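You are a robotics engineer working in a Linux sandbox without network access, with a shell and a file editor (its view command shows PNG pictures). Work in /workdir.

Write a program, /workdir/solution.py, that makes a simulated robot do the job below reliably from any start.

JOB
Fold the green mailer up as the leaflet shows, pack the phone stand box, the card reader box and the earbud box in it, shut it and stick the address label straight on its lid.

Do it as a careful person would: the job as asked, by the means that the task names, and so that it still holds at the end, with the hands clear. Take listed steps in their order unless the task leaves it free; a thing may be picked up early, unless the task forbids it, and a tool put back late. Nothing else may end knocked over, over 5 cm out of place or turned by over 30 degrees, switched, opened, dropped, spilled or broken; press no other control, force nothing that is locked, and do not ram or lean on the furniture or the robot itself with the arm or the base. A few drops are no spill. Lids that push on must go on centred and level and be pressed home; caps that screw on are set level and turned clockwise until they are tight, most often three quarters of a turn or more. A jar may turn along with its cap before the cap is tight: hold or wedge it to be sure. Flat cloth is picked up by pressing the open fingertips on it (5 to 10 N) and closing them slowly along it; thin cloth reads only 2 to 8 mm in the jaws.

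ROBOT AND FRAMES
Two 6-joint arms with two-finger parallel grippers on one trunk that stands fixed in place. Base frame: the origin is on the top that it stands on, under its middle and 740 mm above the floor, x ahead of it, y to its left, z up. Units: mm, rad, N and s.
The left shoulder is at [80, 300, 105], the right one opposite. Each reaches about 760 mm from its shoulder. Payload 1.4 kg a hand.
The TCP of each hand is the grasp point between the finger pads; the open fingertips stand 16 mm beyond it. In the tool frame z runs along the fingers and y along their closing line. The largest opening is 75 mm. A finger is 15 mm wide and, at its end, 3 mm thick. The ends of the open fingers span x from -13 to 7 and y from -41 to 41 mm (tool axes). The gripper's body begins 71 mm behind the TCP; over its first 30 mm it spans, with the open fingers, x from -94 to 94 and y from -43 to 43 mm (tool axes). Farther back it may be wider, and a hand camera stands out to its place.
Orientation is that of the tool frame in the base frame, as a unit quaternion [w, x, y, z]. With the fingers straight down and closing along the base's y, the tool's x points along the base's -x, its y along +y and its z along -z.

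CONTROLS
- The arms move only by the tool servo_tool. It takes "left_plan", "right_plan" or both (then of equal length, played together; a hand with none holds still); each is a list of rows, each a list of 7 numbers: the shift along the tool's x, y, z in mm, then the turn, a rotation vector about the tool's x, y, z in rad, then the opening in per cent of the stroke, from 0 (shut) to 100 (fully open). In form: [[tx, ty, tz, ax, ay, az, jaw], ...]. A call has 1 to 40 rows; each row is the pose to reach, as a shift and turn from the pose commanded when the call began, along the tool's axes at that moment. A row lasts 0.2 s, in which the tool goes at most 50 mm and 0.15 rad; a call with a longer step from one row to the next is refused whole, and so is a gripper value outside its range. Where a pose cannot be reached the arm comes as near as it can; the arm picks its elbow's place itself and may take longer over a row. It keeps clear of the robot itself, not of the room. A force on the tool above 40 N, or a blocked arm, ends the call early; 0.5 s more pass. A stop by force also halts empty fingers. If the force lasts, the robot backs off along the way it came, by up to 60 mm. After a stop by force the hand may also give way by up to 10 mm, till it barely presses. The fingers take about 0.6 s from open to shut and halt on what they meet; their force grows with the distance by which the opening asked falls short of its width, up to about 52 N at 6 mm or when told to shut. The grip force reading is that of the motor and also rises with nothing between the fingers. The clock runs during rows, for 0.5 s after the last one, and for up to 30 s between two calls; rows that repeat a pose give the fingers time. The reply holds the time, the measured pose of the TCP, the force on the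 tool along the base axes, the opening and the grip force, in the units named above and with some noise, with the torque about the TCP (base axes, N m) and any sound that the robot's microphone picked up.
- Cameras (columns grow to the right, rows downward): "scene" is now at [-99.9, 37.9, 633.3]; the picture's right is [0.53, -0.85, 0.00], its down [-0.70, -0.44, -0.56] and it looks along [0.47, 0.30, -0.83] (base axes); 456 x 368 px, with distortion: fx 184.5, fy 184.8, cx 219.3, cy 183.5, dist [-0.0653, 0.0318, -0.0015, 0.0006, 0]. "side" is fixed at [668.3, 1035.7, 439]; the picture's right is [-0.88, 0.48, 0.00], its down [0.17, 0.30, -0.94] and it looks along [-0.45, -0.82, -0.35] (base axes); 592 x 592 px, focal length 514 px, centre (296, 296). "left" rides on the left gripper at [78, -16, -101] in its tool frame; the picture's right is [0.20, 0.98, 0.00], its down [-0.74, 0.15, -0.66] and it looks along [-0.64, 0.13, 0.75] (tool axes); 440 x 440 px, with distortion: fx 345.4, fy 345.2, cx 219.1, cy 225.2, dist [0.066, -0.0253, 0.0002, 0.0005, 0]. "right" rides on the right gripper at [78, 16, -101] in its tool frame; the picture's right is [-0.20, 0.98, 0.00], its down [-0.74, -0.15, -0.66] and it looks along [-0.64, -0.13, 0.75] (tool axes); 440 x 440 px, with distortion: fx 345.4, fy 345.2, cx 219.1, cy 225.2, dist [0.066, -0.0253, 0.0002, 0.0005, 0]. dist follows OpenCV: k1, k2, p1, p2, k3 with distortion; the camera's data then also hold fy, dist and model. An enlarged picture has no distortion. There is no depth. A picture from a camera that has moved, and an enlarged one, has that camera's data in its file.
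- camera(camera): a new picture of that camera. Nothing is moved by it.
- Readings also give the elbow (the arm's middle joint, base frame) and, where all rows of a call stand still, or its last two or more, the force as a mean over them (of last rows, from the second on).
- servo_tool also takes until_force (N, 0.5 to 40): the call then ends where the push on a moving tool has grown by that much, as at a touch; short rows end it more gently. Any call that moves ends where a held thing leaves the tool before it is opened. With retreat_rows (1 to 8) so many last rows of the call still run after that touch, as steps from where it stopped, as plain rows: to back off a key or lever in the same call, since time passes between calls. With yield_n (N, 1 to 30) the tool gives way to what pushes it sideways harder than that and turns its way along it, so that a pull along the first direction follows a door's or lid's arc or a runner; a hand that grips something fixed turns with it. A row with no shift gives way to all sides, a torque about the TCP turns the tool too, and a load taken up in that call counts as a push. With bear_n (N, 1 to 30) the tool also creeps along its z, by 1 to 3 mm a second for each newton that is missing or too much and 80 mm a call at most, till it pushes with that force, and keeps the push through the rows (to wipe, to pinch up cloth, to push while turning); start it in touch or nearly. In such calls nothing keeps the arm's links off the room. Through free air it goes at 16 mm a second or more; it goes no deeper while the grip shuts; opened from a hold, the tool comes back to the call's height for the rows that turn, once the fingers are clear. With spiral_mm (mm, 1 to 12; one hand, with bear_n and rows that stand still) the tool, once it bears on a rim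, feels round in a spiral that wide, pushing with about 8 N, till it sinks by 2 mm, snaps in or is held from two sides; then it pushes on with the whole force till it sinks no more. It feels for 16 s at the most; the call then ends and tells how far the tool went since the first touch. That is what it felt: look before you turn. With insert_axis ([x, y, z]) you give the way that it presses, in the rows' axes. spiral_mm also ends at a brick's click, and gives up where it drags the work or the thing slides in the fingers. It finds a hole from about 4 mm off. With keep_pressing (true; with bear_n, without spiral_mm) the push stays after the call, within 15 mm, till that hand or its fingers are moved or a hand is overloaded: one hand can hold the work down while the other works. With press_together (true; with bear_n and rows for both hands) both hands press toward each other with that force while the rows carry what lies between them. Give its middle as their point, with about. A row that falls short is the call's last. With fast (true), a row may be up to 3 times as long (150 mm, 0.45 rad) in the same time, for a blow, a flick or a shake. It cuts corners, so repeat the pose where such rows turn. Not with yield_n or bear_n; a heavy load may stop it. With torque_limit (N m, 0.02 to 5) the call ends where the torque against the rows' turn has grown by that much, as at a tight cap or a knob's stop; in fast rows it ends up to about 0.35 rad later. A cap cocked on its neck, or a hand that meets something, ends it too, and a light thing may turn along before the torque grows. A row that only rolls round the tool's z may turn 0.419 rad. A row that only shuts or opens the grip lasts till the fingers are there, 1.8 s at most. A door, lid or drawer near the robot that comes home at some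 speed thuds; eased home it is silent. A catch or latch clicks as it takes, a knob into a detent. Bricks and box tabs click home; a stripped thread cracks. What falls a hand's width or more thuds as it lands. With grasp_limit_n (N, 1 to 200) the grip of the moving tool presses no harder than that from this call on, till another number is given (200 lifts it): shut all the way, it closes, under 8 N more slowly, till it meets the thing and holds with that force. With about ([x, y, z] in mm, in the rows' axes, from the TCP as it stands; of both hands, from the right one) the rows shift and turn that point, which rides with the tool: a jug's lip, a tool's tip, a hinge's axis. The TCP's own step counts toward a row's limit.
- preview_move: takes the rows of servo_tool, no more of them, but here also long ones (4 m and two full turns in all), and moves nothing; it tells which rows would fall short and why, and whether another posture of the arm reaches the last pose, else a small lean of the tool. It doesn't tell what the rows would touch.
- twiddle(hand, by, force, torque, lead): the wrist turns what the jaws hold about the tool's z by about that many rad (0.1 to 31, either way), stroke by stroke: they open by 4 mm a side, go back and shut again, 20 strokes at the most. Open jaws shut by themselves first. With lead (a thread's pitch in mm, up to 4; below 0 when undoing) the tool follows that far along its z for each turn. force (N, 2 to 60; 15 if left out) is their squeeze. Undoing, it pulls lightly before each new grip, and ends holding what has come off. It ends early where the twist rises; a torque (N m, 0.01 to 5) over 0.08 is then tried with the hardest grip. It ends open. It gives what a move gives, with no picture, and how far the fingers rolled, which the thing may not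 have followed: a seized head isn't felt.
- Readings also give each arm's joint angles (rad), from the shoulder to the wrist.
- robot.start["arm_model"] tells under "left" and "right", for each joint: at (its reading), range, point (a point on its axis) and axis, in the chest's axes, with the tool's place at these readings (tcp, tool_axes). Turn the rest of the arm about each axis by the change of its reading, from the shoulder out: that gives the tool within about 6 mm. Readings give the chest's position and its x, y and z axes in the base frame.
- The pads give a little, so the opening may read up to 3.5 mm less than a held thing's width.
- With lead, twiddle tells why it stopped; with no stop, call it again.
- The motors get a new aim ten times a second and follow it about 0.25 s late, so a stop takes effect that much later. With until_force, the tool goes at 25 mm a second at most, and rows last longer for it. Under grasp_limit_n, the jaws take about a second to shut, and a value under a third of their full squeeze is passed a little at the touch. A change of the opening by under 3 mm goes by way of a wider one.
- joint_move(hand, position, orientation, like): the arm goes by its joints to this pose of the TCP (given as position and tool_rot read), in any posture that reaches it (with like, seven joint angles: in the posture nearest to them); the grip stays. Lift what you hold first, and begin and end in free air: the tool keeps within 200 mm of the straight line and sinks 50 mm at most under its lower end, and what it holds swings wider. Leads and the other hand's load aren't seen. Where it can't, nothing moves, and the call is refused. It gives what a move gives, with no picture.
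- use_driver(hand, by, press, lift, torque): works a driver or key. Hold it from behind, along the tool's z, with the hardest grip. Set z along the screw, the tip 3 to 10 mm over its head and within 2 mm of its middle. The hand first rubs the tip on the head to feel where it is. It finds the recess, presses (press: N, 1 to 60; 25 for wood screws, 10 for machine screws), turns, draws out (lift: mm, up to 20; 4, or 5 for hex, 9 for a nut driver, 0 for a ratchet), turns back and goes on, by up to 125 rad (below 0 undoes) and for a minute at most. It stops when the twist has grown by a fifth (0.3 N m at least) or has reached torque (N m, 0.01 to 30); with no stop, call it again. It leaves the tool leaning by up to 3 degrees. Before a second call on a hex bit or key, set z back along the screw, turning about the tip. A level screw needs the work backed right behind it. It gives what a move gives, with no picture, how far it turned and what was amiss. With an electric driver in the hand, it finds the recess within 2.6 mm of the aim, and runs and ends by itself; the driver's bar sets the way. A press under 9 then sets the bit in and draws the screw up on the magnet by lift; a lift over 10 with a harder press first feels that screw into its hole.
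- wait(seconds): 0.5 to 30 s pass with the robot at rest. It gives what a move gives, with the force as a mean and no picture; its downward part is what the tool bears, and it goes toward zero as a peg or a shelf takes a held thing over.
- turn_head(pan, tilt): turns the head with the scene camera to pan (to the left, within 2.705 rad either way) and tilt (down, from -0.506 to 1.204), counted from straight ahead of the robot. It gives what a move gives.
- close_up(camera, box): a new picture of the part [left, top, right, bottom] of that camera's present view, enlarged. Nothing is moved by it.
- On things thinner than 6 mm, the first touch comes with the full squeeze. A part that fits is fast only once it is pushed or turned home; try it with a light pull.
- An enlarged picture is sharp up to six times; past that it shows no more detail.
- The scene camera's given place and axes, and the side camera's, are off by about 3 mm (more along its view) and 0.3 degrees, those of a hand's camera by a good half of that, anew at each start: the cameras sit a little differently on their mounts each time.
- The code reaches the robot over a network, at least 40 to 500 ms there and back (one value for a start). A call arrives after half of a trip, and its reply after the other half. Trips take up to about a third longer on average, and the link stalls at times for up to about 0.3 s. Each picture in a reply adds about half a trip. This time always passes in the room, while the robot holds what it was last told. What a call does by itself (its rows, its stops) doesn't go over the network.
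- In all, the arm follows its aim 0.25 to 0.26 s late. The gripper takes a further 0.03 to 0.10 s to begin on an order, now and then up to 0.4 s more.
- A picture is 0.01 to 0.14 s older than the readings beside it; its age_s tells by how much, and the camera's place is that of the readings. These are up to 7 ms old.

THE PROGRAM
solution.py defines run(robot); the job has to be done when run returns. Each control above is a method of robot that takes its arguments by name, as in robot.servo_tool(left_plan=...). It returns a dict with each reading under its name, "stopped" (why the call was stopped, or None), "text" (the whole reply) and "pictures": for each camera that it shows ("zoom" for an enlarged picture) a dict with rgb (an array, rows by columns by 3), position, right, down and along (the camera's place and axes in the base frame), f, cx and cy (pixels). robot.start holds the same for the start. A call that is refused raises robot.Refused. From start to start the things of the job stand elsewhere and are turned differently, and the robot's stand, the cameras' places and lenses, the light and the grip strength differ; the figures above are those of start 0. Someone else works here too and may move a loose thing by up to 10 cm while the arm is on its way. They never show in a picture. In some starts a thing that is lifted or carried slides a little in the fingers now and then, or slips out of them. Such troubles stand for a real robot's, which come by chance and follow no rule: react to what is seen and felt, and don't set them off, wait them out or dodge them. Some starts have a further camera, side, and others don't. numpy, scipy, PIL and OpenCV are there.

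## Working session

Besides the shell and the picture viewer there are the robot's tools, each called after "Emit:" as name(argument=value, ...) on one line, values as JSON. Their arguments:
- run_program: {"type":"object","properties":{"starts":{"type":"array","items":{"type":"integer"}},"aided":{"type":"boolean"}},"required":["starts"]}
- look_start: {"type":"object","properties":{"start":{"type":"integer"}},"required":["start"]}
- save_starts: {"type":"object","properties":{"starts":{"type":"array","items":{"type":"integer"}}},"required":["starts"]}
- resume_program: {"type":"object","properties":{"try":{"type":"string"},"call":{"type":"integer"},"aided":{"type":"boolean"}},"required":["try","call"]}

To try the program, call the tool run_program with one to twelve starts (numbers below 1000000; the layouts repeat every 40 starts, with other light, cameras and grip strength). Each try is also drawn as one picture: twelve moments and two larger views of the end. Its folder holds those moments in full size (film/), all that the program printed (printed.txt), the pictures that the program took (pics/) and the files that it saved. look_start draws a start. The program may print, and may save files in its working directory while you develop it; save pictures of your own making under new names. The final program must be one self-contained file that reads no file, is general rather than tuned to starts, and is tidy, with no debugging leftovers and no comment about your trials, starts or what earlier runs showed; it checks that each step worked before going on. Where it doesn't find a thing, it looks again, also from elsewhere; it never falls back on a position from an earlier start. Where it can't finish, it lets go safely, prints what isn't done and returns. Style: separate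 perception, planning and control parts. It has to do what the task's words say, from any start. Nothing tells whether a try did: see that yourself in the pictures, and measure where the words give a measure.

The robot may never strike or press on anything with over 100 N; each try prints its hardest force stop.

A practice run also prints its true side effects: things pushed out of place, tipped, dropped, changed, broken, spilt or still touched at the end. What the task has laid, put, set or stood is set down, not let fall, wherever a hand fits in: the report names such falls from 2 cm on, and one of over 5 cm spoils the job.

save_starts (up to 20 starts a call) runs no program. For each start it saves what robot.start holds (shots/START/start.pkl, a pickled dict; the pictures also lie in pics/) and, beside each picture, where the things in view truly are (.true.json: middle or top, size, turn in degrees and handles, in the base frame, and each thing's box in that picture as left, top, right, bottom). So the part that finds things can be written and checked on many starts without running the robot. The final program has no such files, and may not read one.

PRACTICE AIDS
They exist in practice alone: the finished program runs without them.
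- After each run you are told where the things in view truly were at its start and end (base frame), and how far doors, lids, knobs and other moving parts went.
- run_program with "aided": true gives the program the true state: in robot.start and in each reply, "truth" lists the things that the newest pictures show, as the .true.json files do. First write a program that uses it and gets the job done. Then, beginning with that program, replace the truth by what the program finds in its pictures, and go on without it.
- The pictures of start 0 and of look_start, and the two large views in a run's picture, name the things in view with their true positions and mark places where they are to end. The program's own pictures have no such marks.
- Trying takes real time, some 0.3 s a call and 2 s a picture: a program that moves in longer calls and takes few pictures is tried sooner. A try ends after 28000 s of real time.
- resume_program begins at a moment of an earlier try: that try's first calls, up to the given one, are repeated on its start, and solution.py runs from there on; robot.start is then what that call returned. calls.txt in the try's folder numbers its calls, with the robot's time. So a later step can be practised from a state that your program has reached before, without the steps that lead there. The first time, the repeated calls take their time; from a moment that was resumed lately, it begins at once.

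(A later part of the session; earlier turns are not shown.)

```bash
cd /workdir/dev; cat p5_moves.py | head -c 29500
```

```text
# ----------------------------------------------------------------------------
# Planning, part 3: the folds as stations in the mailer's frame
# ----------------------------------------------------------------------------

SIDES = {"+": 1, "-": -1}
OVERFOLD = 151.0
PRESS = 25.0  # N with which the card is held on the table
BITE = 17.0  # how far from a free edge a panel is pushed
# Flaps that are first lifted by a pinch: their length, and the places along the crease where an edge can be had.
FLAPS = {"front": (65.0, (-75, -50, -25, 25, 50, 75)), "inner+": (65.5, (0,)), "inner-": (65.5, (0,))}


def opposite(tag):
    return "-" if tag == "+" else "+"


def rest_after(angle):
    """Where a crease comes to rest after it has been bent to an angle for a moment."""
    return 5 + max(angle - 17, 0) / 1.8


def outward(name):
    """The way from a flat panel's crease to its free edge."""
    return np.cross(EZ, PANELS[name].axis)


def bearing_of(v):
    return np.degrees(np.arctan2(v[1], v[0]))


def face(name, angles, flat):
    """Where a flat place on a panel's outer face lies at these angles, and the way into the card there."""
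    T = panel_poses(np.eye(4), angles)[name]
    return apply(T, (flat[0], flat[1], 0)), T[:3, 2]


def moved(poses, by):
    """The poses shifted by a vector, or each by its own."""
    poses = poses.copy()
    poses[:, :3, 3] += by
    return poses


def wall_at(angles, wall, angle):
    """The angles with a wall folded. Far over, the floor's corners bend its ears back."""
    back = -np.interp(angle, (118, 128, 149, 158), (0, 22, 45, 71))
    return {**angles, wall: angle, **{f"{wall} ear{tag}": min(back, angles.get(f"{wall} ear{tag}", 0)) for tag in SIDES}}


def side_at(angles, tag, outer, roll):
    """The angles with an outer wall raised and its inner wall rolled over by so much in all, which draws the other walls upright."""
    ears = {ear: max(angles.get(ear, 0), outer) for ear in ("front ear" + tag, "back ear" + tag)}
    inner, walls = np.interp(roll, (0, 45, 165, 179, 180), (0, 38, 125, 120, 99)), {"front": 90, "back": 90} if roll > 95 else {}
    return {**angles, **ears, **walls, "outer" + tag: outer, "top" + tag: roll - inner, "inner" + tag: inner}


def poke(name, angles, flat, short=0.0, axes_=ANY_AXES, by_edge=False, **more):
    """A station at which the shut fingertips push on a panel's outer face, or stand short of it.

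    By a free edge, fingers that would not get under the panel push on that edge with their flank."""
    point, push = face(name, angles, flat)
    poses, fits = touching(axes_, point, push), axes_[:, :, 2] @ push > (-0.5 if push[2] > 0.4 else -0.2)
    if by_edge:
        edge, tip = face(name, angles, flat + BITE * outward(name)[:2])[0], tip_corners(0, 0)
        along, hinge = unit(edge - point), unit(np.cross(edge - point, push))
        flank = tip + (np.vstack([finger_points(0, side)[1] for side in (1, -1)]) - tip) * np.clip(edge[2] - 4, 6, BITE) / 21
        ahead = np.einsum("nij,ni->nj", axes_, np.cross(axes_[:, :, 2], hinge))
        low, high = (corners[(ahead @ corners.T).argmax(1)] for corners in (tip, flank))
        ridge = np.einsum("nij,nj->ni", axes_, low - high)
        slope = np.degrees(np.arctan2(-ridge @ push, -ridge @ along))
        on_edge = poses_at(axes_, edge, high)
        on_edge[:, :3, 3] += np.outer((point - on_edge[:, :3] @ [1, 0, TIP - 8, 1]) @ hinge, hinge)
        poses = np.where((slope > 0)[:, None, None], on_edge, poses)
        fits = (slope < 80) & (slope > -130) & (np.abs(axes_[:, :, 2] @ hinge) < 0.8)
        more.setdefault("grip", (name,))
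        push = unit(push - along * max(push[2] - 0.3, 0) * 1.6)
    away = unit(push * [1, 1, 0]) if push[2] > 0 and by_edge else push
    return Station(moved(poses, -short * away), 0.0, angles, touch=(name,), push=None if short else push,
                   spot=(1, 0, TIP), bias=np.where(fits, 0.0, np.inf), **more)


def pinch(name, angles, along, most):
    """Lifts a flat flap: one fingertip presses the card down by the crease, the other takes the edge round."""
    panel, u, length = PANELS[name], outward(name), FLAPS[name][0]
    opening, inner = length + 9.5, panel.pivot * [1, 1, 0] + along * panel.axis - 4.5 * u
    lean, flip = grid(np.radians(np.arange(-24, 25, 8)), (1, -1))
    upright = np.array([rot(u * a) @ axes(-EZ, y=u * f) for a, f in zip(lean, flip)])
    flaps = (name, panel.parent, "outer+", "outer-")

    def at(roll, height, width, **more):
        turned = rot(panel.axis * np.radians(roll)) @ upright
        spots = np.c_[np.where(lean * flip > 0, -4, 6) * (lean != 0) + (lean == 0), -flip * width / 2, np.full(len(flip), TIP)]
        shape = {**angles, name: max(angles.get(name, 0), roll + 3)}
        return Station(poses_at(turned, inner + height * EZ, spots), width, shape, touch=("table", *flaps), grip=(name,), **more)

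    return [at(0, 60, opening, bias=12 * lean ** 2 + (55 - most) / 4, tag="above"), at(0, 14, opening, keep=True, tag="near"),
            at(-6, 8, opening, keep=True), at(0, CARD, opening, keep=True, tag="down", press=PRESS)] + \
        [at(roll, CARD, length + 4, keep=True, tag="lift", press=PRESS) for roll in np.linspace(0, most, 6)[1:]]


def by_wall(angles, states):
    """Takes the front wall between the fingers and leads the mailer through some states, each a tag, a place and angles."""
    along, lean, flip = grid(np.arange(-75, 76, 25), np.radians(np.arange(-48, 49, 12)), (1, -1))
    turned = np.array([rot(EX * a) @ axes(-EZ, y=EX * f) for a, f in zip(lean, flip)])
    poses = poses_at(turned, np.c_[np.full(len(lean), HALF_X), along, np.full(len(lean), 28)], (0, 0, TIP))
    held = Station(poses, CARD, {**angles, "front": 90}, grip=("front", "front ear+", "front ear-"))

    def astride(shape, **more):
        wide = np.clip(24 + 66 * np.cos(np.radians(shape["front"])), 30, FULL)
        at = moved(poses, (wide / 2 - 9 - 6 * (shape["front"] > 75)) * EX - 6 * (shape["front"] < 60) * EZ)
        return held.like(at, opening=wide, angles=shape, tag="astride", **more), held.like(moved(at, 55 * EZ), opening=wide, angles=shape, tag="above", **more)

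    stations = [*astride(angles)[::-1], held.like(poses, tag="grip")]
    stations[0].keep, stations[0].bias = False, 3 * lean ** 2 + np.abs(along) / 100
    for tag, place, shape in states:
        T = turn_about(PANELS["front"].pivot, PANELS["front"].axis * np.radians(shape["front"] - 90))
        stations.append(held.like(T @ poses, place=place, angles=shape, tag=tag, touch=("table",)))
    return stations + list(astride({**shape, "front": 90 if states[0][0] == "over" else max(angles["front"], 45)}, place=place))


def slide_by_wall(angles, path):
    return by_wall(angles, [("slide", place, {**angles, "front": 90}) for place in path])


def bend_front(angles, place, most):
    states = [("over", place, wall_at(angles, "front", a)) for a in np.linspace(90, most, 5)[1:]]
    return by_wall(angles, states + [("upright", place, {**angles, "front": 90, "front ear+": -18, "front ear-": -18})])


def crease_back(angles, place, most):
    """Tips the floor up round the back crease, and sets it down again with the back wall at the angle it has kept."""
    def tipped(tag, angle, back):
        T = place @ turn_about(PANELS["back"].pivot, -PANELS["back"].axis * np.radians(angle))
        return tag, T, {**angles, "back": back, "front": 90 - min(angle / 4, 12)}

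    rest = rest_after(most)
    return by_wall(angles, [tipped("up", a, a) for a in np.linspace(0, most, 7)[1:]] + [tipped("down", a, rest) for a in np.linspace(rest, 0, 4)])


def curl_side(angles, tag):
    """Pushes a lifted inner wall over till it takes the outer wall up with it; nearer its crease if that has gone soft."""
    name, s = "inner" + tag, SIDES[tag]
    first = angles.get("outer" + tag, 0), angles.get("top" + tag, 0) + angles.get(name, 0)
    stations = drawn_back(poke(name, angles, (0, s * (240 - BITE)), short=12, by_edge=True, grip=(), tag="near"), 40)
    for outer, roll, y in ((0, 0, 240 - BITE), (2, 36, 240 - BITE), (6, 50, 221), (15, 55, 214), (37, 44, 210), (60, 38, 208), (80, 35, 208)):
        shape = side_at(angles, tag, max(outer, first[0]), max(roll, first[1]))
        y -= np.interp(first[1], (30, 55), (0, 22)) * (y < 215)
        stations.append(poke(name, shape, (0, s * y), by_edge=y > 215))
    return stations


def drawn_back(station, by):
    """A station and, before it, the same tool poses drawn back along the fingers."""
    first = station.like(moved(station.poses, -by * station.poses[:, :3, 2]), bias=station.bias, keep=False, tag="above")
    return [first, station.like(station.poses, tag=station.tag)]


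def fold_back(angles, along, reach, most):
    """Folds the creased back wall far over by pushing on the lid just beyond its crease; the lid leads a little."""
    contact, first, name = (-reach, along), angles["back"], "lid" if reach > 128 else "back"
    stations = drawn_back(poke(name, angles, contact, short=8, tag="near"), 50)
    for a in np.linspace(first, most, 2 + int((most - first) / 12)):
        lead = min(0.22 * min(a - first, 9 + 0.46 * a), 2.1 * (OVERFOLD - a))
        stations.append(poke(name, {**wall_at(angles, "back", a), "lid": lead * (name == "lid")}, contact))
    return stations


def fold_ear(angles, name, goal=138.0):
    """Pushes an ear round, low down, where the push hardly bends its wall; past square it also draws the ear from the wall."""
    flat, first = (78 * (1 if "front" in name else -1), 147 * SIDES[name[-1]]), angles.get(name, 0)
    stations = [poke(name, angles, flat, short=16, tag="near")]
    for a in np.linspace(first, goal, 2 + int((goal - first) / 22)):
        stations.append(poke(name, {**angles, name: a}, flat))
        pull = panel_poses(np.eye(4), stations[-1].angles)[name][:3, :3] @ [np.sign(flat[0]) * -0.6, SIDES[name[-1]], 0]
        stations[-1].poses = moved(stations[-1].poses, np.interp(a, (70, 130), (0, 5)) * pull)
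    return stations


def fold_wing(angles, name, goal):
    """Pushes a wing round; the lid gives a little to the push."""
    flat, first = (-180, 134 * SIDES[name[-1]]), angles.get(name, 0)
    stations = [poke(name, angles, flat, short=16, tag="near"), poke(name, angles, flat)]
    for a in np.linspace(first, goal, 2 + int((goal - first) / 22))[1:]:
        stations.append(poke(name, {**angles, name: a, "lid": angles.get("lid", 0) + 7 * np.cos(np.radians(a))}, flat))
    return stations


def bend_tuck(angles, s, most):
    """Takes the tuck flap by one side and bends it."""
    lean, flip = grid(np.radians(np.arange(-40, 41, 10)), (1, -1))
    grips = poses_at(np.array([rot(EZ * a) @ axes(-s * EY, y=EZ * f) for a, f in zip(lean, flip)]), np.array([-277, s * 69, CARD / 2]), (1, 0, TIP))
    first, rest = angles.get("tuck", 0), rest_after(most)

    def at(tuck, opening=CARD, out=0, **more):
        shape = {**angles, "tuck": tuck}
        return Station(panel_poses(np.eye(4), shape)["tuck"] @ moved(grips, s * out * EY), opening, shape, grip=("tuck", "lid"), keep=True, **more)

    stations = [at(first, 44, 50, tag="above", bias=2 * lean ** 2), at(first, 44, tag="astride"), at(first, tag="grip")]
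    stations[0].keep = False
    stations += [at(a, tag="bend") for a in (*np.linspace(first, most, 5)[1:], (most + rest) / 2, rest)]
    return stations + [at(rest, 26, tag="astride"), at(rest, 26, 44, tag="above")]


def tuck_in(angles, side):
    """One fingertip bends the tuck flap in. The other comes to bear on the lid, and takes it down once the flap is in the box."""
    lean, y = grid(np.radians(np.arange(-48, 49, 8)), (-40, -20, 0, 20, 40))
    first = angles.get("lid", 0), angles.get("tuck", 0)

    def at(lid, tuck, slope=None, opening=None, short=0.0, by="tuck", **more):
        shape = {**angles, "lid": lid, "tuck": tuck}
        (point, push), (rear, down) = face("tuck", shape, (-287, 0)), face("lid", shape, (-210, 0))
        across = unit(point - rear) if slope is None else rot(EY * np.radians(slope)) @ EX
        opening = np.linalg.norm(point - rear) if opening is None else opening
        turned = np.array([rot(across * a) @ axes(np.cross(EY, across), y=side * across) for a in lean])
        finger, point, push = (side, point, push) if by == "tuck" else (-side, rear, down)
        poses = moved(touching(turned, point - short * push, push, opening, finger), np.outer(y, EY))
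        return Station(poses, opening, shape, touch=("tuck", "lid"), grip=("tuck", "lid") if tuck > 80 else (),
                       spot=tip_corners(opening, finger).mean(0), keep=True, **more)

    stations = [at(*first, -10, 74, short=18, bias=3 * lean ** 2 + np.abs(y) / 40, tag="near")]
    stations[0].keep = False
    stations += [at(max(lid, first[0]), max(tuck, first[1]), -10, opening, tag="bend") for lid, tuck, opening in (
        (*first, 74), (5, 72, 72), (12, 88, 66), (20, 104, 56))]
    stations += [at(max(lid, first[0]), tuck, tag="bend") for lid, tuck in ((28, 116), (42, 119), (54, 121), (63, 121), (71, 121))]
    stations += [at(73, 108, 22, 58, by="lid", tag="free"), at(76, 103, 6, 70, by="lid", tag="free"), at(83, 97, 4, 70, by="lid", tag="free")]
    return stations + [at(90, 90, 4, 70, by="lid", tag="shut"), at(90, 90, 4, 70, short=45, by="lid", tag="off")]


LABEL_BEND = (0, 15.3, 0)  # the label's overhang bends about this line along its x


def carry_label(angles, source, targets):
    """Takes the label by a corner of its overhang, peels it off and lays it at one of some poses, all in the mailer's frame.

    The fingers lie in the plane of the overhang, bent up. The far edge droops and sticks first, so they come down in an arc round that."""
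    bearing, flip, up, lay, target = grid(np.arange(-100, 101, 10), (90, -90), np.radians((0, 12, 24, 36, 48, 60, 70, 78)), np.radians((12, 24, 36)), np.arange(len(targets)))
    grips, targets = poses_at(tool_axes(bearing - 90, 0, flip), np.array([34, 35, 0]), (1, 0, TIP)), np.array(targets)[target]
    taken, laid = (T @ np.array([turn_about(LABEL_BEND, EX * a) for a in turns]) @ grips for T, turns in ((source, up), (targets, lay)))
    under = moved(taken, np.outer(np.sin(up), 4 * source[:3, 1] - 19.7 * EZ) + EZ)
    length, back = LABEL_BEND[1] + LABEL.size[1] / 2, -laid[:, :3, 2]
    bias = (bearing / 70) ** 2 + (up - 0.35) ** 2 + 2 * lay + target * 0.1

    def lowered(height):
        return moved(laid, (height + 1) * EZ - (length - np.sqrt(length ** 2 - np.clip(height - 10, 0, 45) ** 2)) * targets[:, :3, 1])

    stations = [Station(moved(under, 28 * source[:3, 1] + 5 * EZ), 32.0, angles, bias=bias, tag="above")]
    stations += [Station(poses, opening, angles, grip=("label", "lid"), keep=True, tag=tag) for poses, opening, tag in (
        (under, 32.0, "under"), (taken, 0.0, "take"), (moved(taken, 40 * EZ), 0.0, "peel"), (moved(taken, 90 * EZ), 0.0, "peel"),
        *((lowered(height), 0.0, "lay") for height in (90, 55, 45, 35, 20, 0)),
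        (moved(laid, 5 * EZ), 10.0, "open"), (moved(laid, 5 * EZ + 28 * back), 10.0, "off"), (moved(laid, 25 * EZ + 50 * back), 10.0, "off"))]
    stations[5].swing = np.inf
    return stations


def roll_side(angles, tag):
    """One fingertip rolls the inner wall over and down while the other comes to back the outer wall.

    An inner wall whose crease has gone soft would not take the outer wall up, so then the fingertip raises that first.
    The hand leans along the wall, so that in the end its palm can press the fold down between the fingers."""
    name, s = "inner" + tag, SIDES[tag]
    lean, x = grid(np.radians((48, 50)), (-24, -30))
    walls = (name, "top" + tag, "outer" + tag, "front ear" + tag, "back ear" + tag)
    first = angles.get("outer" + tag, 0), angles.get("top" + tag, 0) + angles.get(name, 0)

    def at(outer, roll, tilt, y=None, short=0.0, **more):
        shape = side_at(angles, tag, max(outer, first[0]), max(roll, first[1]))
        tilt, y = np.radians(tilt), y or np.interp(roll, (52, 100, 135), (201, 207, 210))
        across = s * np.cos(tilt) * EY - np.sin(tilt) * EZ
        point, push = face(name if y > 175 else "outer" + tag, shape, (0, s * y))
        back, back_push = face("outer" + tag, shape, (0, s * 150))
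        opening = min(FULL, (back - point) @ back_push / (across @ back_push) + np.interp(roll, (60, 125, 180), (14, 3, 0)))
        if y < 190:
            opening = np.interp(outer, (30, 90), (8, 30))
        turned = np.array([rot(across * s * a) @ axes(np.cross(across, s * EX), y=-s * across) for a in lean])
        corners = finger_points(opening, s)[0]
        poses = touching(turned, point - short * push, push, opening, s)
        return Station(moved(poses, np.outer(x, EX)), opening, shape, touch=walls, grip=walls[:5 if roll > 115 else 0 if short else 1 if y > 190 else 3],
                       push=None if short else push, spot=corners.mean(0), **more)

    if first[1] > 48:
        way = [(outer, 0, 54, 161) for outer in np.linspace(first[0], 91, 4)] + [(90, 0, 50, 180), (90, 80, 40, 195), (90, 100, 26)]
    else:
        tilts = np.interp((0, 0.3, 0.6, 0.8, 1), (0, 1), (np.clip(112 - sum(first), 30, 60), 26))
        way = list(zip((first[0], 78, 90, 90, 90), (0, 24, 48, 76, 100), tilts))
    way += [(90, 118, 20), (90, 135, 14), (90, 150, 8), (90, 165, 3)]
    stations = [at(*way[0], short=16, bias=-lean, tag="near")] + [at(*each, keep=True) for each in way]
    last = at(90, 179, 0, keep=True, tag="squeeze")
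    return stations + [last, last.like(last.poses, opening=32.0, tag="open"), last.like(moved(last.poses, 46 * EZ + 15 * EX), opening=32.0, tag="off")]


def transfer(angles, size, source, targets, rise):
    """Takes a box across its width from one pose to one of some others, over which it comes down by a shift, all in the mailer's frame."""
    turn, lean, target = grid(np.arange(4) if size[0] < 60 else (0, 2), np.radians(np.arange(-45, 46, 9)), np.arange(len(targets)))
    grips = poses_at(np.array([rot(EZ * t * np.pi / 2) @ rot(EY * a) @ axes(-EZ, y=EY) for t, a in zip(turn, lean)]),
                     np.outer(4 + 6 * np.abs(lean), EZ), (1, 0, TIP))
    taken, put = source @ grips, np.array(targets)[target] @ grips
    wide, snug = min(size[1] + 22, FULL), size[1] + 9
    return [Station(moved(taken, 45 * EZ), wide, angles, bias=5 * lean ** 2 + target * 0.02, tag="above")] + [
        Station(poses, opening, angles, touch=("table",), grip=("pile",), keep=True, tag=tag) for poses, opening, tag in (
            (taken, wide, "take"), (moved(taken, 40 * EZ), size[1], "lifted"), (moved(put, rise), size[1], "over"),
            (moved(put, 14 * EZ), size[1], "near"), (put, snug, "put"), (moved(put, rise), snug, "off"))]


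HOLD_AXES = all_axes((90, 77, 64, 51, 40, 28))[::2]


def drag(room, angles, name, by):
    """Draws a box over the table by a shift, with the shut fingertips on its top."""
    box, back = room.things[name], inv(room.place)
    poses = touching(HOLD_AXES, apply(back @ box.pose, box.size[2] * EZ), -EZ)
    first = Station(moved(poses, 25 * EZ), 0.0, angles, touch=(name,), bias=3 * (1 + poses[:, 2, 2]), tag="above")
    ways = np.linspace((0, 0, 0), by, 2 + int(np.linalg.norm(by) / 50))
    return [first] + [first.like(moved(poses, back[:3, :3] @ way), things={name: Box(shift(way) @ box.pose, box.size)}) for way in (*ways, by + 25 * EZ)]


def hold_down(room, places, during, under="floor"):
    """Presses a panel down with the shut fingers at one of some places, the first being liked best, during another hand's stations."""
    places = [xy for xy in places if room.inland(apply(room.place, (*xy, 0))) > 8]
    if not places:
        return None
    height = face("lid", during[-1].angles, (-190, 0))[0][2] if under == "lid" else CARD + room.filled
    poses = np.vstack([touching(HOLD_AXES, np.array([x, y, height]), -EZ) for x, y in places])
    bias = 3 * (1 + poses[:, 2, 2]) + np.repeat(np.arange(len(places)), len(HOLD_AXES)) * 0.5
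    picked = sorted({0, *np.linspace(len(during) // 2, len(during) - 1, 4).astype(int)})
    stations = []
    for each in (during[i] for i in picked[::-1]):
        T = panel_poses(np.eye(4), each.angles)["back" if under == "back" else "floor"]
        stations.append(Station(T @ poses, 0.0, each.angles, touch=(under, "outer+", "outer-", "table", under + " ear+", under + " ear-"),
                                bias=0.0 if stations else bias, keep=bool(stations), tag="down", press=PRESS))
        stations[-1].place = each.place
    return stations + [stations[-1].like(moved(poses, 14 * EZ), tag="near")]


def hold_ear(angles, name, during):
    """Takes a back ear from above and presses it on the floor, so that the back wall is upright during another hand's stations."""
    s, (lean, flip) = SIDES[name[-1]], grid(np.radians(np.arange(-10, 81, 10)), (1, -1))
    grips = poses_at(np.array([rot(-s * EZ * a) @ axes(EX, y=EZ * f) for a, f in zip(lean, flip)]), np.array([-98, s * 136, CARD / 2]), (1, 0, TIP))
    upright = {"back": 91, name: np.clip(angles[name], 75, 100)}

    def at(shape, opening=CARD, out=0, **more):
        poses = panel_poses(np.eye(4), shape)[name] @ moved(grips, -out * grips[:, :3, 2])
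        return Station(poses, opening, shape, touch=("back",), grip=(name,), keep=True, **more)

    stations = [at({**each.angles, **upright}, tag="down", press=20) for each in during[::-4]]
    stations[0].keep, stations[0].bias = False, (lean - 0.5) ** 2
    return stations + [at(angles, tag="grip"), at(angles, 30, tag="astride"), at(angles, 30, 45, tag="near")]


def back_stop(during):
    """Stands the shut fingers behind the back wall, so that the mailer cannot slide from another hand's stations."""
    y = apply(during[-1].pose, (0, 0, TIP))[1]
    stop = poke("back", during[0].angles, (-86, y), short=1.5, axes_=HOLD_AXES, tag="stop")
    return [stop, stop.like(moved(stop.poses, -18 * EX), tag="near")]


def dab_label(angles, height):
    """Presses on the nine parts of the label in turn."""
    spots = [LABEL_SPOT + np.array([30 * i, 33 * j * (-1) ** i]) for i in (1, 0, -1) for j in (-1, 0, 1)]
    first = Station(touching(HOLD_AXES, np.r_[spots[0], height + 14], -EZ), 0.0, angles, touch=("lid",), bias=3 * (1 + HOLD_AXES[:, 2, 2]))
    return [first] + [first.like(touching(HOLD_AXES, np.r_[spot, height], -EZ), press=10) for spot in spots]


def places(*each, sides=(1,)):
    return [flat_pose(x, y * side, np.radians(yaw) * side) for x, y, yaw in each for side in sides]


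# Places for the mailer at which the arms' joints allow a move; some come with their mirror images.
BOTH = (1, -1)
FLAT_PLACES = places((355, 20, -20), (345, 35, -25), (320, 20, -20), (355, 80, -20), sides=BOTH) + places((310, 0, 0))
BACK_PLACES = places((365, -80, -20), (345, -110, -25), (335, -60, -80), (320, -80, -90), (365, -90, 0), sides=BOTH)
EAR_PLACES = places((310, 0, 0), (335, 0, 0)) + places((320, 20, -20), sides=BOTH)
SIDE_PLACES = {tag: places((310, 0, 170), (300, -30, 180), (340, 0, 160), (300, -30, -160), (335, 20, 140), (300, 70, 152), sides=[-s]) for tag, s in SIDES.items()}
WING_PLACES = {tag: places((300, 0, 0), (300, 70, 0), (290, 90, 180), (280, -95, 150), (290, 60, -30), sides=[-s]) for tag, s in SIDES.items()}
PACK_PLACES = places((280, 0, -140), (290, 50, -100), (300, 90, -50), sides=BOTH)
LID_PLACES = places((290, -90, -150), (325, -80, -130), (345, 80, -30), (290, -110, 0), sides=BOTH)
WORK_PLACES = [FLAT_PLACES[0], EAR_PLACES[0], SIDE_PLACES["+"][0], SIDE_PLACES["-"][0]]


GOOD_PLAN = 2.8  # plans that cost more than this leave little room for error


class Plan:
    """Which hand works along which stations, and where the other holds the mailer."""

    def __init__(self, cost, hand, stations, holder=None):
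        self.cost, self.hand, self.stations, self.holder = cost, hand, stations, holder


def other(hand):
    return HANDS[1 - HANDS.index(hand)]


def side_of(room, hand):
    """On which side of the mailer a hand works when the arms do not cross."""
    return np.sign(room.kins[hand].side * room.place[1, 1])


def plan_move(room, variants, holds=None):
    """The best of some variants of a move, each a list of stations, with either hand; None if there is none.

    holds(stations) gives the stations of the hand that keeps the mailer still meanwhile."""
    found = []
    for hand in HANDS:
        for stations in variants(side_of(room, hand)):
            cost = room.chain(hand, stations)
            if np.isfinite(cost):
                found.append(Plan(cost, hand, stations))
    best = None
    for plan in sorted(found, key=lambda p: p.cost)[:5]:
        if best is not None and plan.cost > best.cost - 0.5:
            break
        if holds is not None:
            plan.holder = holds(plan.stations, side_of(room, plan.hand))
            plan.cost += 0.5 * room.chain(other(plan.hand), plan.holder, [room.sweep(plan.hand, plan.stations)]) if plan.holder else np.inf
        if plan.cost < (np.inf if best is None else best.cost):
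            best = plan
    return best


def work_side(stations):
    """On which side of the mailer's middle line a move ends."""
    return 1 if apply(stations[-1].pose, (0, 0, TIP))[1] > 0 else -1


def from_side(stations, side):
    """The same stations with the hand on one side of the mailer's middle line."""
    stations[0].bias = np.where(side * (stations[0].poses @ [0, 0, -80, 1])[:, 1] >= 0, stations[0].bias, np.inf)
    return stations


def plan_pinch(room, angles, name):
    for most in (55, 46, 38, 30):
        plan = plan_move(room, lambda side: [pinch(name, angles, along, most) for along in FLAPS[name][1]])
        if plan:
            return plan
    return None


def plan_fold_back(room, angles, most):
    """The lid sweeps over the floor, so the other hand holds the flat side wall next to the push."""
    def holds(stations, side):
        return hold_down(room, [(x, -side * y) for y in (120, 140, 160) for x in (10, 30, -15)], stations)
    return plan_move(room, lambda side: [fold_back(angles, -side * along, reach, most) for along in (78, 45) for reach in (115, 146)], holds)


def plan_bend_front(room, angles):
    for most in (153, 149, 145):
        plan = plan_move(room, lambda side: [bend_front(angles, room.place, most)])
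        if plan:
            return plan
    return None


def plan_crease_back(room, angles):
    def holds(stations, side):
        s, places = -work_side(stations), [(-82, 80), (-82, 50), (-90, 80), (-88, 125), (-88, 150), (-82, 0), (-82, -80), (-88, -140)]
        return hold_down(room, [(x, y * s) for x, y in places], [each for each in stations if each.tag in ("grip", "up")], "back")

    if min(room.card_clearance(room.place, {**angles, "back": a}) for a in (4, 10, 20, 35, 55)) < 2:
        return None
    for most in (100, 90):
        plan = plan_move(room, lambda side: [from_side(crease_back(angles, room.place, most), s) for s in (1, -1)], holds)
        if plan:
            return plan
    return None


def plan_ear(room, angles, name):
    s = SIDES[name[-1]]
    return plan_move(room, lambda side: [fold_ear(angles, name)],
                     lambda stations, side: hold_down(room, [(0, 0), (0, -30 * s), (20, -30 * s), (0, -60 * s), (20, -60 * s)], stations))


def plan_side(room, angles, tag, variants):
    """The other hand holds the floor, or the far side wall while that lies flat."""
    s = SIDES[tag]
    far = angles.get("outer" + opposite(tag), 0)
    places = [(x, -y * s) for y in (20, 45, 70) for x in (0, 25)] + [(x, -125 * s) for x in (0, 25) if far < 10]
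    return plan_move(room, variants, lambda stations, side: hold_down(room, places, stations))


def plan_curl(room, angles, tag):
    return plan_side(room, angles, tag, lambda side: [curl_side(angles, tag)])


def plan_roll(room, angles, tag):
    """A back wall that leans out keeps its ear too high for the roll, so the other hand stands it up."""
    def variants(side):
        return [roll_side({**angles, "back": 90}, tag)]

    if angles["back"] < 85 and angles["inner" + opposite(tag)] + angles["top" + opposite(tag)] < 150:
        return plan_move(room, variants, lambda stations, side: hold_ear(angles, "back ear" + opposite(tag), stations))
    return plan_side(room, angles, tag, variants)


def plan_wing(room, angles, name, goal=160.0):
    s = SIDES[name[-1]]
    return plan_move(room, lambda side: [fold_wing(angles, name, goal)],
                     lambda stations, side: hold_down(room, [(x, -y * s) for y in (20, 50) for x in (20, 0, 35)], stations))


def plan_bend_tuck(room, angles):
    """The other hand holds the mailer down by the pile in it."""
    return plan_move(room, lambda side: [bend_tuck(angles, s, 106) for s in (1, -1)],
                     lambda stations, side: hold_down(room, [PILE[:2, 3]], stations, "pile"))


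def plan_tuck_in(room, angles):
    def variants(side):
        return [tuck_in(angles, finger) for finger in (1, -1)]

    plan = plan_move(room, variants, lambda stations, side: back_stop(stations))
    if not plan and (plan := plan_move(room, variants)):
        plan.cost += GOOD_PLAN
    return plan


SHUT = {"back": 90, "lid": 90, "tuck": 90, "wing+": 92, "wing-": 92}
LABEL_SPOT = (-1.0, 17.0)  # where the leaflet has the label's middle


def label_source(room):
    """Where the label lies, in the mailer's frame."""
    return inv(room.place) @ room.things["label"].pose @ shift(2 * EZ)


def plan_label(room, angles):
    """Plans to take the label to the shut li
```

```bash
cd /workdir/dev; cat p5_moves.py | tail -c +29501; cat lib2.py
```

```text
d. The other hand holds it down while the first comes free."""
    angles = {**angles, **SHUT}
    targets = [flat_pose(*LABEL_SPOT, yaw, face("lid", angles, (-190, 0))[0][2]) for yaw in (-np.pi / 2, np.pi / 2)]

    def holds(stations, side):
        off = np.sign(apply(stations[-4].pose, (0, 0, TIP))[:2] - LABEL_SPOT)
        return hold_down(room, [LABEL_SPOT - off * xy for xy in ((0, 0), (0, 33), (30, 0), (30, 33))], stations[-4:], "lid")
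    return plan_move(room, lambda side: [carry_label(angles, label_source(room), targets)], holds)


def plan_dab(room, angles):
    angles = {**angles, **SHUT}
    return plan_move(room, lambda side: [dab_label(angles, face("lid", angles, (-190, 0))[0][2])])


def plan_finish(room, angles):
    """Plans to shut the lid, if it can then be labelled where it is."""
    return plan_label(room, angles) and plan_tuck_in(room, angles)


def apart(a, b):
    """How far the mailer's parts go between two places, roughly."""
    return np.hypot(*(a - b)[:2, 3]) + 150 * abs(wrap(yaw_of(a) - yaw_of(b)))


def berths(room, angles, liked, planner, rng, effort):
    """Places for the mailer at which a planner succeeds: the liked ones, then others wherever both arms reach, the near and good ones first.

    Boxes that lie there do not count. The planner is asked about so many of those others at the most."""
    bare, poor = room.without(*ITEMS), []

    def free(each):
        return (place for place in sorted(each, key=lambda place: apart(room.place, place)) if bare.card_clearance(place, angles) > 5)

    def rated(each):
        return ((plan.cost, place) for place in each if (plan := planner(room.at(place))))

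    def scattered(count):
        spots = rng.uniform((130, -420, -np.pi), (480, 420, np.pi), (count, 3))
        reach = np.array([np.linalg.norm(spots[:, :2] - kin.base[:2], axis=1) for kin in room.kins.values()])
        return free(flat_pose(*spot) for spot in spots[(reach.min(0) > 180) & (reach.max(0) < 770)])

    others = rated(itertools.islice(itertools.chain.from_iterable(map(scattered, (200, 600, 1800, 3600))), effort))
    for group in itertools.chain(([each] for each in rated(free(liked))), iter(lambda: list(itertools.islice(others, 3)), [])):
        for cost, place in sorted(group, key=lambda each: each[0] + apart(room.place, each[1]) / 250):
            if cost < GOOD_PLAN:
                yield place
            else:
                poor.append((cost, place))
    yield from (place for _, place in sorted(poor, key=lambda each: each[0]))


def mailer_path(room, angles, goal):
    """Places, close together, by which the mailer gets to a goal with its front wall in reach all the way; or None."""
    least, held = min(room.card_clearance(room.place, angles) - 0.5, 2), slide_by_wall(angles, [goal])[3]

    def passable(place):
        held.place = place
        return room.card_clearance(place, angles) >= least and any(np.isfinite(room.rate(hand, held, slice(None))[0]).any() for hand in HANDS)

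    def leg(a, b):
        path = [blend(a, b, t) for t in np.linspace(0, 1, 2 + int(apart(a, b) / 35))[1:]]
        return path if all(map(passable, path)) else None

    def options(a):
        ends = [goal] + [shift((x, y, 0)) @ a @ flat_pose(0, 0, yaw) for x, y, yaw in itertools.product((-45, 0, 45), (-45, 0, 45), (-0.35, 0, 0.35))]
        return [(10 + apart(a, b), b, lambda b=b: leg(a, b)) for b in ends]

    legs = best_first(room.place, options, lambda place: apart(place, goal) - 0.01, 500) if passable(goal) else None
    return legs and [place for each in legs for place in each]


def plan_slide(room, angles, path):
    """Plans to move the mailer as far along a path as one grip allows."""
    for count in sorted({int(np.ceil(share * len(path))) for share in (1, 0.8, 0.62, 0.45, 0.3, 0.15)}, reverse=True):
        plan = plan_move(room, lambda side: [slide_by_wall(angles, path[:count])])
        if plan:
            return plan
    return None


def plan_transfer(room, angles, name, targets, rise=40 * EZ):
    """Plans to put a box down at one of some poses in the base frame."""
    box, back = room.things[name], inv(room.place)

    def variants(side):
        stations = transfer(angles, box.size, back @ box.pose, [back @ T for T in targets], rise)
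        stations[3].swing = np.inf
        return [stations]
    return plan_move(room.without(name), variants)


def can_grip(room, angles, name):
    box = room.things[name]
    return bool(plan_move(room.without(name), lambda side: [transfer(angles, box.size, inv(room.place) @ box.pose, [np.eye(4)], EZ)[:3]]))


def plan_pack(room, angles, name):
    return plan_transfer(room, angles, name, [room.place @ PILE @ flat_pose(0, 0, yaw, room.filled) for yaw in (0, np.pi)], 12 * EX + (78 - room.filled) * EZ)


def lookouts(room, angles, hand, mount, aims, distances, rng, balls=(), count=400):
    """True joint angles, well clear of everything, at which a hand's camera looks down at one of some points."""
    turned = ANY_AXES[rng.integers(len(ANY_AXES), size=5 * count)]
    sight = unit(mount[:3, :3] @ [0, -0.25, 1])
    turned = turned[(turned @ sight)[:, 2] < -0.6][:count]
    spots = mount[:3, 3] + rng.uniform(*distances, (len(turned), 1)) * sight
    T = poses_at(turned, np.asarray(aims)[rng.integers(len(aims), size=len(turned))], spots)
    kin = room.kins[hand]
    q = kin.solve(T)[0]
    q = q[(kin.slack(T) > 0.1) & (np.abs(q[:, 4] - np.pi / 2) < 1.1) & (T[:, 2, 3] > 110)]
    if not len(q):
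        return q
    centres = arm_balls(kin, q, FULL)
    return q[np.minimum(clearance(centres, room.solids(angles)), robot_clearance(kin, centres, balls)) >= FAR - 1]


def blank_points(place, angles):
    return np.vstack([apply(T, np.c_[PANELS[name].outline, np.zeros(len(PANELS[name].outline))]) for name, T in panel_poses(place, angles).items()])


def distance_to_blank(xy, places):
    """How far some points lie from the flat blank at the nearest of some places."""
    points = np.c_[xy, np.zeros(len(xy))]
    return np.min([((apply(inv(place), points)[:, :2] @ FAN) - extents).max(1) for place in places for extents in CardShape.extents.values()], 0)


def parking(room, ground, name, places):
    """Poses on bare table where a box is out of the way of a blank at some places."""
    box, xy = room.things[name], np.column_stack(grid(np.arange(75, 700, 25), np.arange(-750, 751, 25)))
    away = distance_to_blank(xy, places) - box.radius
    free = np.min([np.linalg.norm(xy - thing.middle[:2], axis=1) - thing.radius for thing in room.things.values() if thing is not box], 0, initial=1e3)
    cost = np.linalg.norm(xy - box.middle[:2], axis=1) / 400 + 4 * np.exp(-away / 35) + unhandiness(room, xy)
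    cost[(ground.room_at(xy) < box.radius + 5) | (free < box.radius + 25) | (away < 20)] = np.inf
    return [flat_pose(*xy[i], yaw) for i in np.argsort(cost)[:30:3] if np.isfinite(cost[i]) for yaw in np.arange(4) * np.pi / 4]


def unhandiness(room, xy):
    """How badly some points lie for the hands."""
    reach = np.min([np.abs(np.linalg.norm(xy - kin.base[:2], axis=1) - 300) for kin in room.kins.values()], 0)
    return (reach / 130) ** 4 + 4 * np.exp((100 - np.linalg.norm(xy, axis=1)) / 40)


def plan_drag(room, angles, name):
    """Plans to draw a box that cannot be gripped towards a handier place."""
    box, (length, bearing) = room.things[name], grid((50, 90, 130), np.radians(np.arange(0, 360, 20)))
    ways = length[:, None] * np.c_[np.cos(bearing), np.sin(bearing), 0 * bearing]
    cost, rest = np.log(0.3 + unhandiness(room, (box.middle + ways)[:, :2])) + length / 400, room.without(name)
    least = min(rest.standing_room(angles, box) - 1, 8)
    for way in ways[np.argsort(cost)[:25]]:
        if all(rest.standing_room(angles, Box(shift(way * t) @ box.pose, box.size)) > least for t in (0.2, 0.4, 0.6, 0.8, 1)):
            plan = plan_move(room, lambda side: [drag(room, angles, name, way)])
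            if plan:
                return plan
    return None


import sys,os; os.environ['OPENBLAS_NUM_THREADS']='1'; sys.path.insert(0,'/workdir/dev')
for _f in ('p0_geom','p1_see','p2_arm','p4_plan','p5_moves','p3_ctl','p7_eyes','p6_work','p8_job','dbg','x'): exec(compile(open(f'/workdir/dev/{_f}.py').read(),_f,'exec'))
def things(s):
    T={}
    for f in glob.glob(f'/workdir/shots/{s%40}/pics/*.true.json'):
        for t in json.load(open(f))['things']: T[t['name'].replace('green mailer ','')]=t
    return T
def mailer(T):
    m=T['green mailer']; y=np.radians(m['yaw']); c=np.array(m['centre'][:2]); best=None
    for k in range(4):
        M=flat_pose(*c,y+k*np.pi/2); e=0
        for n,p in PANELS.items():
            if n in TN and TN[n] in T: e+=np.linalg.norm(apply(M,[*p.outline.mean(0),0])[:2]-T[TN[n]]['centre'][:2])
        if 'inside' in T: e+=np.linalg.norm(apply(M,[-4,0,0])[:2]-T['inside']['top'][:2])
        if best is None or e<best[0]: best=e,M
    return best[1]
class FR:
    def __init__(s,n): s.start=pickle.load(open(f'/workdir/shots/{n}/start.pkl','rb'))
ST=pickle.load(open('/workdir/shots/23/start.pkl','rb'))
KINS={h:Kinematics(ST['arm_model'][h],np.array(ST['chest position'])) for h in HANDS}
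_s=open('/workdir/dev/lib.py').read(); exec(_s[_s.index('def bdr'):])
def room_of(s):
    T=things(s); th={n:Box(flat_pose(*T[n]['centre'][:2],np.radians(T[n]['yaw'])),sp.size) for n,sp in ITEMS.items() if n in T}
    if 'label feeder' in T: th['feeder']=Box(flat_pose(*T['label feeder']['centre'][:2],np.radians(T['label feeder']['yaw'])),FEEDER)
    return Room(KINS,mailer(T),th)
def why(r,hand,st,balls=()):
    """prints where a chain gets stuck and what blocks the survivors"""
    c=r.chain(hand,st,balls)
    if np.isfinite(c): print('  ok',hand,'%.1f'%c,bdr(st[len(st)//2].pose)); return
    k=r.stuck; s=st[k]; which=r.trail[-1][0] if k and s.keep else np.flatnonzero(np.isfinite(s.bias)); kin=r.kins[hand]
    T=r.place_at(s)@s.poses[which]; q=kin.solve(T)[0]; ok=(kin.slack(T)>.04)&(np.abs(q[:,4]-np.pi/2)<1.35); o=[]
    if ok.any():
        C=arm_balls(kin,q[ok],s.opening); W={n:clearance(C,{n:v},('table',*s.touch),s.grip) for n,v in r.solids(s.angles,s.place).items()}
        W['table']=clearance(C,{},s.touch); W['robot']=robot_clearance(kin,C,balls); M=np.array(list(W.values())); best=np.argsort(-M.min(0))[:2]
        o=[(bdr(s.poses[which[ok]][i]),list(W)[M[:,i].argmin()],round(float(M[:,i].min()),1)) for i in best]
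    print('  stuck',hand,k,'/',len(st),s.tag,'n',len(which),'reach',int(ok.sum()),o)
```

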